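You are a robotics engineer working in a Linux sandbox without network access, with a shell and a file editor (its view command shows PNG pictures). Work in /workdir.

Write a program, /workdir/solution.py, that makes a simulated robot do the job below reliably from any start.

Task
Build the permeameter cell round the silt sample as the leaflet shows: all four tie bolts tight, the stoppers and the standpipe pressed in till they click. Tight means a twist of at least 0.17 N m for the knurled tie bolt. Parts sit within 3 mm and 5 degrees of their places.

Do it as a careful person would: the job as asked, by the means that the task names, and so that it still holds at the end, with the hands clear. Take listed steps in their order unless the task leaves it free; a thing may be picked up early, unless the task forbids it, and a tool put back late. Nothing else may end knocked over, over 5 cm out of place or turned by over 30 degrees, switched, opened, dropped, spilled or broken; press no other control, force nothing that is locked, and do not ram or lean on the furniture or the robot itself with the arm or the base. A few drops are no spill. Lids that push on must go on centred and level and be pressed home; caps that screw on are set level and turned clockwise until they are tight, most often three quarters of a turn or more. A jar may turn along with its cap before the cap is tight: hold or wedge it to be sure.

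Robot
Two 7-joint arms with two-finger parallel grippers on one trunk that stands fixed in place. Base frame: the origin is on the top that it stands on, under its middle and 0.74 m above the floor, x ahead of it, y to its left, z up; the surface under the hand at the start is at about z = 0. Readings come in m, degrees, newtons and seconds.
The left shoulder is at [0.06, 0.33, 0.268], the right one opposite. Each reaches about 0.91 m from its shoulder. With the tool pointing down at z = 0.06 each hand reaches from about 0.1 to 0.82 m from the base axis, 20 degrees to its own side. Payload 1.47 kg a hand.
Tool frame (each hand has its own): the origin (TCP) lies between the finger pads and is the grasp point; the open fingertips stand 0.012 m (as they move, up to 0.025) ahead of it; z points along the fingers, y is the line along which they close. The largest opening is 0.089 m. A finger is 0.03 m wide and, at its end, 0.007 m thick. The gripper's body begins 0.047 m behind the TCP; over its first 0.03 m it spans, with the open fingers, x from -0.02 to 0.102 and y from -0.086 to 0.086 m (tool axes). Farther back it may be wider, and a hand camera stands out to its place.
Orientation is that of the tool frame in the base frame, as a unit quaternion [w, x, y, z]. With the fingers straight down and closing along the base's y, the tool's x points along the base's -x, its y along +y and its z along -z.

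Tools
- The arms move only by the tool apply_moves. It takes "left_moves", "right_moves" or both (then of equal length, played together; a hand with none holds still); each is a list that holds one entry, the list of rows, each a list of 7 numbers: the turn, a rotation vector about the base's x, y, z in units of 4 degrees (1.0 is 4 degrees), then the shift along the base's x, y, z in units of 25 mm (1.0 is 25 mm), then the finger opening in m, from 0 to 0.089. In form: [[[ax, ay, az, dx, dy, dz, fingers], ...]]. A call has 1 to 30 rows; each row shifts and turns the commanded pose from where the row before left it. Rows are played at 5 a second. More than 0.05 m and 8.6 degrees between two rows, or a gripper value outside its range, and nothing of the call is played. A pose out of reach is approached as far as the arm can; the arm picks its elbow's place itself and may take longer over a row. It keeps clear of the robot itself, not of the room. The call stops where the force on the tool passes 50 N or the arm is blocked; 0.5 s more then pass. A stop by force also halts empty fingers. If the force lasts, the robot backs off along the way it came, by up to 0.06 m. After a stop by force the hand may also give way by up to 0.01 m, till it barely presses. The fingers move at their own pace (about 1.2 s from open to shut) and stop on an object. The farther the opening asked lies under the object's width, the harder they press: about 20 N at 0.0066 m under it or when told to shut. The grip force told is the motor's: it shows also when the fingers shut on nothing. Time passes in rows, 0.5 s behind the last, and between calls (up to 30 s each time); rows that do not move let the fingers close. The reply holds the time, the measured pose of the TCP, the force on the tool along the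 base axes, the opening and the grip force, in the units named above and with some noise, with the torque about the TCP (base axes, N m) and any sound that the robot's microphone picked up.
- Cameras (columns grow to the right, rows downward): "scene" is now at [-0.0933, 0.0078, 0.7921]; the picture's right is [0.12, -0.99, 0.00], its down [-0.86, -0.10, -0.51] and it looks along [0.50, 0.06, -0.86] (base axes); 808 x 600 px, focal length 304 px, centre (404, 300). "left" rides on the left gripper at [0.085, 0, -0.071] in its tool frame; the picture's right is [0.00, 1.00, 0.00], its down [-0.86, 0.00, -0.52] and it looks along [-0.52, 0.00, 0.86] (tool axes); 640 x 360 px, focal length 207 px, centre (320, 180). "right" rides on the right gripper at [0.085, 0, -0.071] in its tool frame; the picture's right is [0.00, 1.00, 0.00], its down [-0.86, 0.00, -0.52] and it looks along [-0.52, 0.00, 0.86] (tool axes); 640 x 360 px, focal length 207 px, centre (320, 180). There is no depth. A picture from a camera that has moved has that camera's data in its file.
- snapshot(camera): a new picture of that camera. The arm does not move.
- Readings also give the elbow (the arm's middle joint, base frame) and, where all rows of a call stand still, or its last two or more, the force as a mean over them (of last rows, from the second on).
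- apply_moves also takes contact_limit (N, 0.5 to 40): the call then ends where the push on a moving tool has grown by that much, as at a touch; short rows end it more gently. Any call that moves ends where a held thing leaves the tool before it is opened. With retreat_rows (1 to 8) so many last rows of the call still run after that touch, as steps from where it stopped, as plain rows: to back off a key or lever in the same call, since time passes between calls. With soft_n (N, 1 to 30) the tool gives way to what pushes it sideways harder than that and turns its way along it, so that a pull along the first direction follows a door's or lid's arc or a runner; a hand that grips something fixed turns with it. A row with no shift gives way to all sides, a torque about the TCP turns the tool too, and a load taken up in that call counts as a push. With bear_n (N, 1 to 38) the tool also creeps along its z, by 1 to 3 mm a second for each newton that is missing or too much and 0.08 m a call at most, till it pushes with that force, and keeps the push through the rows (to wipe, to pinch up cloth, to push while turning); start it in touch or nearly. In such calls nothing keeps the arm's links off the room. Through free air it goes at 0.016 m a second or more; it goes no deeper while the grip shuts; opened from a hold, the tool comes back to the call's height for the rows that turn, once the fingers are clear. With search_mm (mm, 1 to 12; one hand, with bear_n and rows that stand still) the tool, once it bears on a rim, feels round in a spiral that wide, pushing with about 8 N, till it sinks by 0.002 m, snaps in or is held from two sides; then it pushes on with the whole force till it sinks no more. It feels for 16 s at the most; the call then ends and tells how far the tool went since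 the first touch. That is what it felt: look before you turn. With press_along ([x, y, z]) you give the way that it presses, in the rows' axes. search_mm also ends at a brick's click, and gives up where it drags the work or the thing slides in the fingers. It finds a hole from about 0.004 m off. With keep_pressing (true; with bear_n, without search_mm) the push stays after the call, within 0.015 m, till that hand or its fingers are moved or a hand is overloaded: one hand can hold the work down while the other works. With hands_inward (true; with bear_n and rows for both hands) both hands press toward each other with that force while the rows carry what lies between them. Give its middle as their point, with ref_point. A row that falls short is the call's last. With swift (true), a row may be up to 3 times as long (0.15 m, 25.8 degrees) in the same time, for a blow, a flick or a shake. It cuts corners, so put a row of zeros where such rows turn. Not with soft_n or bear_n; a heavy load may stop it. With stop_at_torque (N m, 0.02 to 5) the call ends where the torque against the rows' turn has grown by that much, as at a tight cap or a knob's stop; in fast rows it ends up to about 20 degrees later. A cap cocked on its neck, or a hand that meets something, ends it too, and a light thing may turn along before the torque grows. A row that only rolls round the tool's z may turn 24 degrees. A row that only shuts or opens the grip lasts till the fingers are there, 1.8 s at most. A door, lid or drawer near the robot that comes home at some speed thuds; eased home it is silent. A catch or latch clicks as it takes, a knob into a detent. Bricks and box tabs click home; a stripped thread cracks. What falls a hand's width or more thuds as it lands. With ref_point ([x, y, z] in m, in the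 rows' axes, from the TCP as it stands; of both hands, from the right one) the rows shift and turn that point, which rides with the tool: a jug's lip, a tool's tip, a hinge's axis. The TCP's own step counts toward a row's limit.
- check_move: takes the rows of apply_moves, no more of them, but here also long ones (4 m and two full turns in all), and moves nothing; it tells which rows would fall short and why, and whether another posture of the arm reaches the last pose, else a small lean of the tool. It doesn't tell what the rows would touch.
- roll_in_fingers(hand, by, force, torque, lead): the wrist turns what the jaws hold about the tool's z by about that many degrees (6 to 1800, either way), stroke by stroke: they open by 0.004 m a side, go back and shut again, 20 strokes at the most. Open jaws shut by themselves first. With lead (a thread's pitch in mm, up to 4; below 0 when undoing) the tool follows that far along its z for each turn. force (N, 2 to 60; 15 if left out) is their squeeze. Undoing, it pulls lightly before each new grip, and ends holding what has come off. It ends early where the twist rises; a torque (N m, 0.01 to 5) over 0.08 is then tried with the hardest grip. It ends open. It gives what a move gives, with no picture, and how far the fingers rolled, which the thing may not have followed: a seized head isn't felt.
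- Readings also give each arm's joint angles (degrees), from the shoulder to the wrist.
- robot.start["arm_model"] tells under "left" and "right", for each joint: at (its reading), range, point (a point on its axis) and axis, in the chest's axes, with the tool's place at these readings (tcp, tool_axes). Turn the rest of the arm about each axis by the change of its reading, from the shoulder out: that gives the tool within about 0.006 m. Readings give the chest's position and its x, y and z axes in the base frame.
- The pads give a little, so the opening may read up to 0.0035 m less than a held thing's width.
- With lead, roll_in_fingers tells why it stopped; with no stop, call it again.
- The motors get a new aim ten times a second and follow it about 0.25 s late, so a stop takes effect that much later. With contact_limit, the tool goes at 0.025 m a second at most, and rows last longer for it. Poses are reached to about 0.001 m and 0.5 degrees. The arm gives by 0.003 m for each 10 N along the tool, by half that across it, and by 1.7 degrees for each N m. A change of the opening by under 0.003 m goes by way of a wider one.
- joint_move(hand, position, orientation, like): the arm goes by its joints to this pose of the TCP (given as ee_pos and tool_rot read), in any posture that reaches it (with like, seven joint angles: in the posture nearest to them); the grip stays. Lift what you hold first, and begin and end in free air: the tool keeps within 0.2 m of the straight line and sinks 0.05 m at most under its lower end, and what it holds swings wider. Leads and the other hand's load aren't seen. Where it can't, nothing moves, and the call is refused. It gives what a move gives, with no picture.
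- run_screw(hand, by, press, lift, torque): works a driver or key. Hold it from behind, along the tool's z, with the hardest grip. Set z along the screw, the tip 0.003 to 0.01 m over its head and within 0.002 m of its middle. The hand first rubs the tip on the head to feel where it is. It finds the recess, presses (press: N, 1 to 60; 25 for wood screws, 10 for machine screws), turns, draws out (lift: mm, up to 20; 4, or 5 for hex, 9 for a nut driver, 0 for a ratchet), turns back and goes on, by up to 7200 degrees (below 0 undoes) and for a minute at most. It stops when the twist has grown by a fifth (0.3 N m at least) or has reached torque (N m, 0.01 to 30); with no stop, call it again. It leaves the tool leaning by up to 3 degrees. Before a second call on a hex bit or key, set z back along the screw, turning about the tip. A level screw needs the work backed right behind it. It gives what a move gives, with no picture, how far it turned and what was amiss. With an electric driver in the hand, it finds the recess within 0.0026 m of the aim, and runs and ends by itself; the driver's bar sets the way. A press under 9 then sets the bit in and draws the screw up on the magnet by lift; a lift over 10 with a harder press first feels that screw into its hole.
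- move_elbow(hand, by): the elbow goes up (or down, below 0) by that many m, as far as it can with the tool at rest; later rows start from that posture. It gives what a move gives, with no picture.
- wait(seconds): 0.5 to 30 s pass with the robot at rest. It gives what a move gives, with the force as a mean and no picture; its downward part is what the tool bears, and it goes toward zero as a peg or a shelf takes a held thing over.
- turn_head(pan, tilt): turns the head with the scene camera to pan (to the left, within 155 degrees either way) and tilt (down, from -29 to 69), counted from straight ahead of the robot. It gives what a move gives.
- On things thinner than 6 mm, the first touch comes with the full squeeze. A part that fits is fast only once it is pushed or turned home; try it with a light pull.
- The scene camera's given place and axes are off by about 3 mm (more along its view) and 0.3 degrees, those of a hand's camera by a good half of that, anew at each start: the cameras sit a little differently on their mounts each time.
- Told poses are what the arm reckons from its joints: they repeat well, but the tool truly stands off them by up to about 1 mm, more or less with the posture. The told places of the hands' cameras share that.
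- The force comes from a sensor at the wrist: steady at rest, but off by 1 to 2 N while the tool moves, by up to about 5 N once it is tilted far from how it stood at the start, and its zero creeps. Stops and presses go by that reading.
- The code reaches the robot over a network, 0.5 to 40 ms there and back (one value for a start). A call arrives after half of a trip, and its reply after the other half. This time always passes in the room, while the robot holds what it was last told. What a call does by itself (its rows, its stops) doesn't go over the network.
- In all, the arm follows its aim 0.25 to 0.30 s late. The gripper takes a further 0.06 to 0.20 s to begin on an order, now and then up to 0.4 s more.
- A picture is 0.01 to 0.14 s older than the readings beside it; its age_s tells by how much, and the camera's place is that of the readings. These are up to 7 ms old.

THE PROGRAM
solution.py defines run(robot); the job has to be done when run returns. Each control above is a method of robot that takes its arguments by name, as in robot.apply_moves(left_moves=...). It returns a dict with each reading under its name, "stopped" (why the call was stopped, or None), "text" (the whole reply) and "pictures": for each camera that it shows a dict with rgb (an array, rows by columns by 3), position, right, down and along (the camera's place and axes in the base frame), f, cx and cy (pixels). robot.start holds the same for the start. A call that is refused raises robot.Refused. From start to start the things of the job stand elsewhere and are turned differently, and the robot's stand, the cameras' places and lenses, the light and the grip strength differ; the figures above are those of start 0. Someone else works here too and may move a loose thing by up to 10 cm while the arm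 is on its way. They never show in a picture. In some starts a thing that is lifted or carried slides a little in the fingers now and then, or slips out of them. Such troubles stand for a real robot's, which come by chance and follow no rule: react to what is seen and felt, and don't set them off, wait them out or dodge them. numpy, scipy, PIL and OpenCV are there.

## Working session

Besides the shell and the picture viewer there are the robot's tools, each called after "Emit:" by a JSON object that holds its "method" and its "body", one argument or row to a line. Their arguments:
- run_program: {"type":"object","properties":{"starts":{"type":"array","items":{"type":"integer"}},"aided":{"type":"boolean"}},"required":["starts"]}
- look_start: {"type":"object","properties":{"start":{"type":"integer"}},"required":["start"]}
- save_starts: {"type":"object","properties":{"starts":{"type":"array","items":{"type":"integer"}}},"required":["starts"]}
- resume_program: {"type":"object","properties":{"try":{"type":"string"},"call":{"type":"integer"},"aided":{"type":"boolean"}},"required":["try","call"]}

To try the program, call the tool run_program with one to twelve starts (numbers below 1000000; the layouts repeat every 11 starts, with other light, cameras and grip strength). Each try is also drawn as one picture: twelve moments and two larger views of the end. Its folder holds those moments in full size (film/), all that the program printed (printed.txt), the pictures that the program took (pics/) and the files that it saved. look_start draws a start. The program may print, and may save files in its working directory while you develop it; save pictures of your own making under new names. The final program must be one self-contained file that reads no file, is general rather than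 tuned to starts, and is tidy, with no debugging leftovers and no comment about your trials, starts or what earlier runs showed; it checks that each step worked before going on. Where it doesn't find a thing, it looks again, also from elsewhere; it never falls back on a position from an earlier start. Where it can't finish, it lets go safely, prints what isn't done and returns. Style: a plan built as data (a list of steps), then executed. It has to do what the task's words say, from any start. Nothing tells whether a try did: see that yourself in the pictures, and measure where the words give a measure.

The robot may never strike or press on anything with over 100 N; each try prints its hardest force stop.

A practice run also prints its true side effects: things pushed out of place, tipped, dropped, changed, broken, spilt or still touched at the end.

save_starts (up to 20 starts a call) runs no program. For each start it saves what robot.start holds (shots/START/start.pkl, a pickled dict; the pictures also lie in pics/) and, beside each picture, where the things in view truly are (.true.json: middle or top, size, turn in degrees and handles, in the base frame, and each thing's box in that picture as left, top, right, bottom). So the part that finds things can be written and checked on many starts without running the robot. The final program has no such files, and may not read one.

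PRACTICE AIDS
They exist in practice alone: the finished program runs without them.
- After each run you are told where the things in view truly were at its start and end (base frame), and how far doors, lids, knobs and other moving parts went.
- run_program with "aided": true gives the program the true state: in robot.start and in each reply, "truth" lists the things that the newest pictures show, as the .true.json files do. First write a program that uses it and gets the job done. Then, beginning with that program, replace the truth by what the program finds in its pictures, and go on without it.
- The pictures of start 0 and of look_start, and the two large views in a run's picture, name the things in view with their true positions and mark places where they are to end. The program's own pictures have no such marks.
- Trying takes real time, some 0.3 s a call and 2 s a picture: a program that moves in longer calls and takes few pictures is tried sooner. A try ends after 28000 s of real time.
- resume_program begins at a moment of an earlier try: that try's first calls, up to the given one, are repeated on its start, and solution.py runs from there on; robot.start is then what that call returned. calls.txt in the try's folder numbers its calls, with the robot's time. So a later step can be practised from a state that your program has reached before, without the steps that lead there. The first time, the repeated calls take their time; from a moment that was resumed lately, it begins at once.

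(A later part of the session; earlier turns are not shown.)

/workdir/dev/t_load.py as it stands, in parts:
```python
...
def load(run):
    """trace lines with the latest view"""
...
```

```bash
cd /workdir/runs; grep -c leant 022*/trace.txt; sed -n '/STEP press in the standpipe/,$p' 022_start52/trace.txt | sed 's/{.position.*}//' | cut -c1-260 | head -24; python3 - <<'E'
import pickle,numpy as np
for run,lo,hi in (('022_start52',400,432),):
    D=pickle.load(open(run+'/log.pkl','rb'))
    for n,name,kw,r in D['log']:
        if lo<=n<=hi and name!='snapshot': print(n,name[:5],np.round(1000*np.array(r['left_ee_pos'])),r['left_joint angles'],np.round(1000*np.array(r['left_elbow'])), [l[:400] for l in r['text'].split('\n') if 'out of reach' in l])
E
```

```text
022_start44/trace.txt:7
022_start45/trace.txt:0
022_start46/trace.txt:0
022_start47/trace.txt:0
022_start48/trace.txt:0
022_start49/trace.txt:0
022_start50/trace.txt:0
022_start51/trace.txt:0
022_start52/trace.txt:0
022_start53/trace.txt:0
022_start54/trace.txt:0
022_start55/trace.txt:10
   # STEP press in the standpipe
416 t1069 l apply 23  [434.5, 273.3, 80.5, 97.5, 0.1, -0.2] F [-0.8, 0.3, -0.7] Tz 0.0 w 29.6 g 0.1 
417 t1070 l apply 1  [448.3, 273.3, 71.2, 97.8, 3.7, -1.5] F [-2.3, -1.6, 46.1] Tz 0.04 w 29.6 g 0.1 
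   # TROUBLE the left hand did not arrive (out of reach)
418 t1071 l apply 4  [448.6, 274.1, 70.7, 97.8, 4.0, -1.4] F [-1.9, -1.3, 44.9] Tz 0.03 w 29.6 g 0.0 
419 t1072 l apply 2  [439.2, 273.3, 72.6, 97.5, 1.6, -0.5] F [-1.7, -0.1, 13.9] Tz 0.01 w 29.6 g 0.0 
   # STEP press in the standpipe
420 t1075 l apply 8  [432.6, 268.2, 158.6, 105.2, -1.7, 0.7] F [-0.8, 0.4, -0.7] Tz 0.0 w 29.6 g 0.1 
421 snap left pic 85
422 t1079 l apply 15  [440.8, 272.5, 166.4, 180.1, -0.9, 0.3] F [-1.0, 0.2, -1.0] Tz -0.01 w 29.6 g 0.1 
423 snap left pic 86
424 t1083 l apply 15  [436.9, 279.3, 166.2, 255.1, -0.6, -0.5] F [-1.0, 0.1, -0.8] Tz -0.01 w 29.6 g 0.0 
425 snap left pic 87
   # pinned standpipe [(np.float32(0.53), array([417.48, 271.96,  14.62]), 98), (np.float32(0.46), array([422.75, 271.69,  40.86]), 74), (np.float32(0.42), array([427.92, 286.01,  62.26]), 48)]
   # levelled [np.float32(0.0694719), np.float32(0.5281437)] 0 [407.99 199.25   4.68] 97.7248449872503
426 t1089 l apply 8  [418.1, 272.8, 88.8, 255.0, -0.7, -0.1] F [-0.3, 0.1, -0.8] Tz -0.01 w 29.6 g 0.1 stops so far: 1, the hardest at 50 N| stopped in row 8 (left hand): the force on the tool passed its limit a
   # TROUBLE the left hand did not arrive (stopped in row 8 (left hand): the force on the tool passed its limit at 50 N (the readings are from after the stop); the commanded pose is now the measured one)
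427 t1091 l apply 4  [418.3, 273.0, 89.2, 255.1, -0.7, -0.2] F [-0.5, 0.1, -0.9] Tz 0.0 w 29.6 g 0.1 stops so far: 1, the hardest at 50 N
428 t1092 l apply 2  [417.4, 273.0, 109.3, 255.1, -0.7, -0.2] F [-0.6, -0.2, -0.9] Tz -0.01 w 29.6 g 0.1 stops so far: 1, the hardest at 50 N
   # STEP press in the standpipe
429 t1095 l apply 8  [420.4, 272.1, 86.0, 255.0, -0.0, 1.0] F [0.1, 0.4, 10.8] Tz -0.03 w 30.8 g 2.8 stops so far: 1, the hardest at 50 N
430 t1096 l apply 2  [425.0, 271.8, 78.8, 255.0, 0.5, 2.9] F [-0.2, -0.4, -1.3] Tz -0.02 w 29.6 g 0.1 stops so far: 2, the hardest at 50 N| stopped in row 2 (left hand): the force on the tool passed its limit a
   # TROUBLE the left hand did not arrive (stopped in row 2 (left hand): the force on the tool passed its limit at 50 N (the readings are from after the stop); the commanded pose is now the measured one)
431 t1098 l apply 4  [426.5, 271.3, 80.4, 255.2, 0.4, 1.7] F [-0.8, -0.2, -0.9] Tz 0.0 w 30.4 g 0.1 stops so far: 2, the hardest at 50 N
400 apply [426. 268. 100.] [9.4, -6.2, 0.4, 147.3, -0.3, 39.0, -5.0] [ 80. 326. 565.] []
402 apply [425. 268.  66.] [9.3, -1.0, 0.5, 148.8, -0.5, 32.4, -4.8] [107. 322. 562.] []
403 apply [425. 268.  44.] [9.3, 2.9, 0.5, 149.4, -0.6, 27.9, -4.7] [126. 319. 558.] []
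404 apply [425. 267.  44.] [9.2, 2.8, 0.5, 149.4, -0.2, 27.8, -5.1] [126. 319. 558.] []
406 apply [425. 267.  69.] [9.2, -1.5, 0.5, 148.9, -0.1, 32.7, -5.2] [104. 322. 562.] []
407 apply [ 442. -107.  218.] [35.1, 22.5, 16.8, 90.4, -6.7, 67.9, 83.1] [181. 227. 520.] []
409 apply [ 442. -106.  211.] [35.0, 22.5, 16.7, 91.3, -6.8, 67.0, 83.0] [181. 227. 519.] []
410 apply [ 441. -107.  211.] [35.1, 22.6, 16.7, 91.2, -6.8, 67.0, 83.2] [181. 226. 519.] []
411 apply [ 441. -106.  211.] [35.0, 22.4, 16.7, 91.5, -6.8, 66.9, 83.1] [181. 227. 520.] []
412 apply [ 442. -106.  195.] [35.1, 23.3, 16.5, 92.9, -7.1, 64.7, 83.3] [184. 225. 517.] []
413 apply [ 442. -106.  194.] [35.1, 23.3, 16.5, 92.9, -7.1, 64.7, 83.3] [184. 225. 517.] []
414 apply [ 441. -106.  239.] [35.2, 21.6, 16.7, 87.9, -6.4, 71.3, 82.8] [177. 229. 522.] []
416 apply [434. 273.  80.] [6.7, -2.1, 2.0, 147.0, -0.2, 35.0, -73.6] [101. 323. 563.] []
417 apply [448. 273.  71.] [7.9, 1.4, 1.7, 145.2, -7.1, 32.7, -66.8] [119. 320. 560.] []
418 apply [449. 274.  71.] [8.0, 1.6, 1.6, 145.0, -7.8, 33.0, -66.1] [120. 320. 559.] []
419 apply [439. 273.  73.] [6.9, -0.1, 2.2, 146.4, -3.0, 33.5, -70.8] [112. 322. 561.] []
420 apply [433. 268. 159.] [6.5, -11.9, 2.0, 141.6, 2.9, 50.8, -68.2] [ 51. 329. 566.] []
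422 apply [441. 272. 166.] [-0.7, -11.6, 8.7, 139.9, 3.4, 51.7, 5.7] [ 52. 322. 565.] []
424 apply [437. 279. 166.] [-8.7, -13.4, 15.7, 141.5, 5.5, 50.9, 78.3] [ 43. 313. 565.] []
426 apply [418. 273.  89.] [-8.3, -6.6, 17.4, 149.8, 4.4, 36.3, 80.5] [ 78. 317. 565.] []
427 apply [418. 273.  89.] [-8.3, -6.7, 17.4, 150.0, 4.5, 36.2, 80.5] [ 78. 317. 565.] []
428 apply [417. 273. 109.] [-8.0, -10.0, 17.0, 149.0, 5.5, 40.3, 79.7] [ 61. 315. 565.] []
429 apply [420. 272.  86.] [-8.5, -5.0, 17.7, 148.5, 2.9, 37.2, 81.9] [ 87. 318. 564.] []
430 apply [425. 272.  79.] [-8.6, -1.8, 17.8, 146.1, 0.7, 38.5, 83.8] [103. 320. 562.] []
431 apply [426. 271.  80.] [-8.6, -2.4, 17.8, 146.7, 1.1, 37.5, 83.4] [ 99. 320. 563.] []
432 apply [427. 271. 101.] [-8.3, -5.6, 17.6, 145.7, 2.5, 41.4, 82.4] [ 83. 317. 565.] []
```

```bash
cd /workdir/runs; python3 - <<'E'
import pickle,numpy as np,glob
for run in sorted(glob.glob('022*')):
    try: D=pickle.load(open(run+'/log.pkl','rb'))
    except Exception as e: print(run,e); continue
    L=[(n,name,kw,r) for n,name,kw,r in D['log'] if name!='snapshot']
    J=np.array([r['left_joint angles'] for _,_,_,r in L]); R=np.array([r['right_joint angles'] for _,_,_,r in L])
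    print(run,'unwinds',sum(l[1]=='joint_move' for l in L),'L J2',J[8:,1].min(),J[8:,1].max(),'J3',J[8:,2].min(),J[8:,2].max(),'R J2',R[12:,1].min(),R[12:,1].max(),'J3',R[12:,2].min(),R[12:,2].max())
    for k,(n,name,kw,r) in enumerate(L):
        if 'leant' in r['text']:
            for n,name,kw,r in L[k-3:k+1]: print('  ',n,name[:5],np.round(1000*np.array(r['left_ee_pos'])),r['left_joint angles'],np.round(1000*np.array(r['left_elbow'])),[l[-100:] for l in r['text'].split('\n') if 'leant' in l])
E
cat 022_start51/printed.txt; ls 022_start51 022_start53
```

```text
022_start44 unwinds 5 L J2 -30.4 56.3 J3 -14.4 76.3 R J2 -28.5 31.4 J3 -47.9 -12.7
   254 apply [ 522. -124.  188.] [23.4, 35.7, 33.5, 81.6, -32.5, 64.6, 71.8] [238. 221. 481.] []
   255 apply [ 527. -122.  217.] [23.4, 42.4, 35.3, 64.6, -23.6, 79.5, 63.0] [259. 211. 455.] []
   256 apply [ 527. -122.  189.] [22.7, 43.0, 34.7, 68.4, -23.9, 75.3, 63.6] [262. 213. 453.] []
   257 apply [ 527. -122.  189.] [9.4, 56.3, 66.3, 66.1, -49.9, 85.4, -136.7] [304. 241. 413.] ['the left upper arm leant on something, up to 46 N']
   255 apply [ 527. -122.  217.] [23.4, 42.4, 35.3, 64.6, -23.6, 79.5, 63.0] [259. 211. 455.] []
   256 apply [ 527. -122.  189.] [22.7, 43.0, 34.7, 68.4, -23.9, 75.3, 63.6] [262. 213. 453.] []
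   257 apply [ 527. -122.  189.] [9.4, 56.3, 66.3, 66.1, -49.9, 85.4, -136.7] [304. 241. 413.] ['the left upper arm leant on something, up to 46 N']
   258 apply [ 527. -122.  262.] [15.3, 53.3, 65.6, 53.5, -47.1, 95.1, -140.6] [287. 218. 426.] ['the left upper arm leant on something, up to 46 N']
   256 apply [ 527. -122.  189.] [22.7, 43.0, 34.7, 68.4, -23.9, 75.3, 63.6] [262. 213. 453.] []
   257 apply [ 527. -122.  189.] [9.4, 56.3, 66.3, 66.1, -49.9, 85.4, -136.7] [304. 241. 413.] ['the left upper arm leant on something, up to 46 N']
   258 apply [ 527. -122.  262.] [15.3, 53.3, 65.6, 53.5, -47.1, 95.1, -140.6] [287. 218. 426.] ['the left upper arm leant on something, up to 46 N']
   259 joint [ 505. -101.  263.] [51.6, 31.1, -11.3, 69.3, 5.9, 80.5, 41.1] [189. 183. 492.] ['the left upper arm leant on something, up to 11 N']
   284 apply [ 457. -142.  187.] [33.9, 29.1, 25.0, 88.4, -25.9, 63.0, 82.3] [201. 209. 501.] []
   285 apply [ 462. -141.  217.] [29.7, 33.0, 27.8, 77.0, -14.9, 73.7, 72.3] [220. 210. 488.] []
   286 apply [ 462. -140.  189.] [29.6, 33.8, 27.2, 80.4, -15.4, 69.5, 72.8] [224. 209. 485.] []
   287 apply [ 463. -140.  188.] [8.7, 48.5, 63.9, 78.6, -43.3, 78.7, -133.2] [285. 248. 445.] ['the left upper arm leant on something, up to 15 N']
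   285 apply [ 462. -141.  217.] [29.7, 33.0, 27.8, 77.0, -14.9, 73.7, 72.3] [220. 210. 488.] []
   286 apply [ 462. -140.  189.] [29.6, 33.8, 27.2, 80.4, -15.4, 69.5, 72.8] [224. 209. 485.] []
   287 apply [ 463. -140.  188.] [8.7, 48.5, 63.9, 78.6, -43.3, 78.7, -133.2] [285. 248. 445.] ['the left upper arm leant on something, up to 15 N']
   288 apply [ 462. -142.  263.] [12.4, 45.3, 64.6, 68.4, -39.9, 88.4, -135.9] [269. 236. 458.] ['the left upper arm leant on something, up to 15 N']
   313 apply [493. -36. 188.] [13.0, 20.4, 35.2, 102.9, -26.9, 58.5, 82.3] [192. 268. 528.] []
   314 apply [498. -33. 217.] [8.9, 23.3, 37.1, 93.3, -14.7, 68.2, 71.8] [208. 275. 520.] []
   315 apply [498. -33. 188.] [9.3, 24.8, 36.2, 96.1, -15.7, 64.3, 72.4] [214. 273. 516.] []
   316 apply [499. -33. 188.] [-14.2, 45.0, 73.7, 93.8, -44.2, 75.6, -130.3] [283. 335. 465.] ['the left upper arm leant on something, up to 10 N']
   314 apply [498. -33. 217.] [8.9, 23.3, 37.1, 93.3, -14.7, 68.2, 71.8] [208. 275. 520.] []
   315 apply [498. -33. 188.] [9.3, 24.8, 36.2, 96.1, -15.7, 64.3, 72.4] [214. 273. 516.] []
   316 apply [499. -33. 188.] [-14.2, 45.0, 73.7, 93.8, -44.2, 75.6, -130.3] [283. 335. 465.] ['the left upper arm leant on something, up to 10 N']
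   317 apply [498. -32. 262.] [-13.0, 40.6, 76.3, 85.7, -39.6, 84.2, -133.3] [266. 325. 482.] ['the left upper arm leant on something, up to 9 N']
022_start45 unwinds 2 L J2 -35.8 37.5 J3 -22.1 46.2 R J2 -28.1 30.4 J3 -30.6 -0.3
022_start46 unwinds 4 L J2 -49.7 41.2 J3 -5.6 97.5 R J2 -29.7 31.5 J3 -48.7 -11.9
022_start47 unwinds 3 L J2 -40.9 23.1 J3 -38.3 82.0 R J2 -22.9 35.8 J3 -8.1 14.7
022_start48 unwinds 3 L J2 -34.9 29.0 J3 -1.7 74.5 R J2 -28.8 29.9 J3 -24.2 7.7
022_start49 unwinds 4 L J2 -46.4 23.9 J3 -41.3 67.8 R J2 -16.7 46.6 J3 -2.8 35.9
022_start50 unwinds 3 L J2 -64.8 29.2 J3 -66.2 84.7 R J2 -25.5 33.1 J3 -10.0 11.5
022_start51 [Errno 2] No such file or directory: '022_start51/log.pkl'
022_start52 unwinds 2 L J2 -46.4 36.9 J3 -32.7 99.6 R J2 -27.9 29.2 J3 -22.2 9.0
022_start53 [Errno 2] No such file or directory: '022_start53/log.pkl'
022_start54 [Errno 2] No such file or directory: '022_start54/log.pkl'
022_start55 unwinds 7 L J2 -29.9 55.8 J3 -5.7 76.1 R J2 -34.2 29.7 J3 -40.4 16.0
   301 apply [ 521. -125.  188.] [21.4, 36.7, 36.8, 81.4, -35.1, 65.3, 73.1] [243. 224. 478.] []
   302 apply [ 525. -126.  217.] [22.4, 43.9, 38.5, 63.4, -26.0, 80.6, 64.1] [263. 211. 451.] []
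   303 apply [ 525. -126.  188.] [21.7, 44.5, 37.8, 67.2, -26.4, 76.5, 64.7] [266. 213. 448.] []
   304 apply [ 527. -124.  189.] [9.6, 55.8, 65.9, 66.6, -50.1, 84.6, -123.2] [303. 240. 415.] ['the left upper arm leant on something, up to 55 N']
   302 apply [ 525. -126.  217.] [22.4, 43.9, 38.5, 63.4, -26.0, 80.6, 64.1] [263. 211. 451.] []
   303 apply [ 525. -126.  188.] [21.7, 44.5, 37.8, 67.2, -26.4, 76.5, 64.7] [266. 213. 448.] []
   304 apply [ 527. -124.  189.] [9.6, 55.8, 65.9, 66.6, -50.1, 84.6, -123.2] [303. 240. 415.] ['the left upper arm leant on something, up to 55 N']
   305 apply [ 527. -124.  189.] [9.7, 55.8, 65.8, 66.5, -50.1, 84.6, -123.2] [303. 240. 415.] ['the left upper arm leant on something, up to 43 N']
   303 apply [ 525. -126.  188.] [21.7, 44.5, 37.8, 67.2, -26.4, 76.5, 64.7] [266. 213. 448.] []
   304 apply [ 527. -124.  189.] [9.6, 55.8, 65.9, 66.6, -50.1, 84.6, -123.2] [303. 240. 415.] ['the left upper arm leant on something, up to 55 N']
   305 apply [ 527. -124.  189.] [9.7, 55.8, 65.8, 66.5, -50.1, 84.6, -123.2] [303. 240. 415.] ['the left upper arm leant on something, up to 43 N']
   306 apply [ 527. -124.  189.] [9.7, 55.8, 65.8, 66.5, -50.1, 84.6, -123.2] [303. 240. 415.] ['the left upper arm leant on something, up to 41 N']
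   304 apply [ 527. -124.  189.] [9.6, 55.8, 65.9, 66.6, -50.1, 84.6, -123.2] [303. 240. 415.] ['the left upper arm leant on something, up to 55 N']
   305 apply [ 527. -124.  189.] [9.7, 55.8, 65.8, 66.5, -50.1, 84.6, -123.2] [303. 240. 415.] ['the left upper arm leant on something, up to 43 N']
   306 apply [ 527. -124.  189.] [9.7, 55.8, 65.8, 66.5, -50.1, 84.6, -123.2] [303. 240. 415.] ['the left upper arm leant on something, up to 41 N']
   307 apply [ 527. -123.  209.] [10.5, 54.7, 66.0, 64.1, -49.1, 87.0, -124.1] [298. 237. 420.] ['the left upper arm leant on something, up to 41 N']
   305 apply [ 527. -124.  189.] [9.7, 55.8, 65.8, 66.5, -50.1, 84.6, -123.2] [303. 240. 415.] ['the left upper arm leant on something, up to 43 N']
   306 apply [ 527. -124.  189.] [9.7, 55.8, 65.8, 66.5, -50.1, 84.6, -123.2] [303. 240. 415.] ['the left upper arm leant on something, up to 41 N']
   307 apply [ 527. -123.  209.] [10.5, 54.7, 66.0, 64.1, -49.1, 87.0, -124.1] [298. 237. 420.] ['the left upper arm leant on something, up to 41 N']
   308 apply [ 527. -124.  264.] [15.5, 52.8, 65.2, 53.9, -47.2, 94.5, -127.1] [285. 218. 428.] ['the left upper arm leant on something, up to 29 N']
   306 apply [ 527. -124.  189.] [9.7, 55.8, 65.8, 66.5, -50.1, 84.6, -123.2] [303. 240. 415.] ['the left upper arm leant on something, up to 41 N']
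   307 apply [ 527. -123.  209.] [10.5, 54.7, 66.0, 64.1, -49.1, 87.0, -124.1] [298. 237. 420.] ['the left upper arm leant on something, up to 41 N']
   308 apply [ 527. -124.  264.] [15.5, 52.8, 65.2, 53.9, -47.2, 94.5, -127.1] [285. 218. 428.] ['the left upper arm leant on something, up to 29 N']
   309 joint [ 505. -102.  264.] [47.7, 30.5, -5.2, 69.7, 2.7, 80.0, 42.7] [194. 190. 494.] ['the left upper arm leant on something, up to 8 N']
   334 apply [ 456. -144.  188.] [31.1, 30.3, 29.4, 87.7, -29.0, 64.3, 84.0] [207. 211. 498.] []
   335 apply [ 461. -145.  217.] [27.5, 34.4, 32.1, 76.2, -18.2, 74.3, 74.8] [227. 212. 485.] []
   336 apply [ 462. -145.  189.] [27.3, 35.3, 31.4, 79.6, -18.7, 70.2, 75.3] [230. 211. 481.] []
   337 apply [ 462. -144.  188.] [8.4, 51.6, 67.6, 77.1, -47.1, 81.5, -133.2] [292. 247. 435.] ['the left upper arm leant on something, up to 28 N']
   335 apply [ 461. -145.  217.] [27.5, 34.4, 32.1, 76.2, -18.2, 74.3, 74.8] [227. 212. 485.] []
   336 apply [ 462. -145.  189.] [27.3, 35.3, 31.4, 79.6, -18.7, 70.2, 75.3] [230. 211. 481.] []
   337 apply [ 462. -144.  188.] [8.4, 51.6, 67.6, 77.1, -47.1, 81.5, -133.2] [292. 247. 435.] ['the left upper arm leant on something, up to 28 N']
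   338 apply [ 462. -143.  262.] [11.9, 47.9, 68.4, 67.3, -43.6, 90.4, -136.4] [275. 235. 450.] ['the left upper arm leant on something, up to 27 N']
   363 apply [494. -38. 188.] [14.3, 20.7, 34.2, 102.1, -27.1, 58.9, 82.4] [193. 266. 527.] []
   364 apply [500. -37. 217.] [10.2, 24.1, 36.2, 92.1, -14.7, 68.7, 71.5] [210. 272. 518.] []
   365 apply [499. -36. 188.] [10.5, 25.4, 35.3, 95.0, -15.7, 64.8, 72.1] [216. 270. 514.] []
   366 apply [499. -35. 187.] [-13.4, 44.1, 72.4, 93.9, -43.5, 74.7, -130.7] [281. 331. 468.] ['the left upper arm leant on something, up to 6 N']
   364 apply [500. -37. 217.] [10.2, 24.1, 36.2, 92.1, -14.7, 68.7, 71.5] [210. 272. 518.] []
   365 apply [499. -36. 188.] [10.5, 25.4, 35.3, 95.0, -15.7, 64.8, 72.1] [216. 270. 514.] []
   366 apply [499. -35. 187.] [-13.4, 44.1, 72.4, 93.9, -43.5, 74.7, -130.7] [281. 331. 468.] ['the left upper arm leant on something, up to 6 N']
   367 apply [500. -35. 263.] [-12.3, 41.0, 76.1, 85.0, -39.9, 84.5, -133.1] [268. 323. 481.] ['the left upper arm leant on something, up to 5 N']
022_start51:
pics
printed.txt
solution.py
trace.txt

022_start53:
pics
printed.txt
solution.py
trace.txt
```

```bash
cd /workdir/dev; ls -la; wc -l p1_vision.py p2_arm.py p3_job.py devtail.py; cat build.sh; ls ../runs | tail -30
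```

```text
total 175712
drwxr-xr-x 2 agent agent      4096 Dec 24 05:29 .
drwxr-xr-x 7 agent agent      4096 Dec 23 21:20 ..
-rw-r--r-- 1 agent agent       179 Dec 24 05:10 brief.sh
-rw-r--r-- 1 agent agent       152 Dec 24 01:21 build.sh
-rw-r--r-- 1 agent agent      1838 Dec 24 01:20 devtail.py
-rw-r--r-- 1 agent agent 179481464 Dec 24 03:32 drops.pkl
-rw-r--r-- 1 agent agent     20455 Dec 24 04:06 e1.py
-rw-r--r-- 1 agent agent      3033 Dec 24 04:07 e2.py
-rw-r--r-- 1 agent agent      1643 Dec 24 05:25 e3.py
-rw-r--r-- 1 agent agent       342 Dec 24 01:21 ed.py
-rw-r--r-- 1 agent agent      2200 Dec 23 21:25 geo.py
-rw-r--r-- 1 agent agent      1818 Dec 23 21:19 lib0.py
-rw-r--r-- 1 agent agent      2217 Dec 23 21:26 lib1.py
-rw-r--r-- 1 agent agent      1698 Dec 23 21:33 m2.py
-rw-r--r-- 1 agent agent       564 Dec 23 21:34 m3.py
-rw-r--r-- 1 agent agent      2328 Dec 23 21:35 m4.py
-rw-r--r-- 1 agent agent      6006 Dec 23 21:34 meas.py
-rw-r--r-- 1 agent agent      2174 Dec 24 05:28 o1.txt
-rw-r--r-- 1 agent agent       286 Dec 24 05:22 o2.txt
-rw-r--r-- 1 agent agent       286 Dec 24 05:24 o3.txt
-rw-r--r-- 1 agent agent       286 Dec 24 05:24 o4.txt
-rw-r--r-- 1 agent agent       484 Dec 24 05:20 o5.txt
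-rw-r--r-- 1 agent agent       484 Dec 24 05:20 o6.txt
-rw-r--r-- 1 agent agent     25915 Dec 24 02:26 p1_old.py
-rw-r--r-- 1 agent agent     27060 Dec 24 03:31 p1_v19.py
-rw-r--r-- 1 agent agent     34132 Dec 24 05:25 p1_vision.py
-rw-r--r-- 1 agent agent      7760 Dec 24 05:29 p2_arm.py
-rw-r--r-- 1 agent agent      6270 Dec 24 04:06 p2_v19.py
-rw-r--r-- 1 agent agent     43063 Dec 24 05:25 p3_job.py
-rw-r--r-- 1 agent agent     25152 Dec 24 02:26 p3_old.py
-rw-r--r-- 1 agent agent     36437 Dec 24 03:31 p3_v19.py
-rw-r--r-- 1 agent agent      2366 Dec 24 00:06 t_bundle.py
-rw-r--r-- 1 agent agent       315 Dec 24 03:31 t_cache.py
-rw-r--r-- 1 agent agent      1909 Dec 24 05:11 t_col.py
-rw-r--r-- 1 agent agent      1160 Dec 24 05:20 t_col2.py
-rw-r--r-- 1 agent agent      1035 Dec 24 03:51 t_d.py
-rw-r--r-- 1 agent agent      1687 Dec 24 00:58 t_dims.py
-rw-r--r-- 1 agent agent      1743 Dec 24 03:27 t_drops.py
-rw-r--r-- 1 agent agent      1510 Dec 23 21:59 t_find.py
-rw-r--r-- 1 agent agent      1613 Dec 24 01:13 t_inv.py
-rw-r--r-- 1 agent agent       826 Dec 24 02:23 t_load.py
-rw-r--r-- 1 agent agent       707 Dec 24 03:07 t_post.py
-rw-r--r-- 1 agent agent      1371 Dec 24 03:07 t_slip.py
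-rw-r--r-- 1 agent agent       544 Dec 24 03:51 t_tmp.py
-rw-r--r-- 1 agent agent       750 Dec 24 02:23 t_tmp2.py
-rw-r--r-- 1 agent agent       851 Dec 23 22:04 t_tray.py
-rw-r--r-- 1 agent agent      1331 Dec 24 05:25 t_tum.py
-rw-r--r-- 1 agent agent      1228 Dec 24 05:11 t_v.py
-rw-r--r-- 1 agent agent      3203 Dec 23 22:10 x1.py
-rw-r--r-- 1 agent agent      1496 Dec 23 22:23 x2.py
-rw-r--r-- 1 agent agent      4212 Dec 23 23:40 x3.py
-rw-r--r-- 1 agent agent      3738 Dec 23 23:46 x4.py
-rw-r--r-- 1 agent agent       747 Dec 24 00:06 x5.py
-rw-r--r-- 1 agent agent      3832 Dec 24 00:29 x6.py
-rw-r--r-- 1 agent agent      1026 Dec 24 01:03 x7.py
-rw-r--r-- 1 agent agent      2977 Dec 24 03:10 x8.py
-rw-r--r-- 1 agent agent      1603 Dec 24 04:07 x9.py
-rw-r--r-- 1 agent agent       112 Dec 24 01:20 xrun.py
  694 p1_vision.py
  158 p2_arm.py
  877 p3_job.py
   31 devtail.py
 1760 total
cd /workdir/dev; cat p1_vision.py p2_arm.py p3_job.py devtail.py ${1:-xrun.py} > ../solution.py; python3 -c "exec(open('../solution.py').read())"; date
019_start32
019_start33
019_start34
019_start35
019_start36
019_start37
019_start38
020_start30
020_start33
020_start35
020_start36
020_start38
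020_start39
020_start40
020_start42
021_start22
021_start30
021_start38
022_start44
022_start45
022_start46
022_start47
022_start48
022_start49
022_start50
022_start51
022_start52
022_start53
022_start54
022_start55
```

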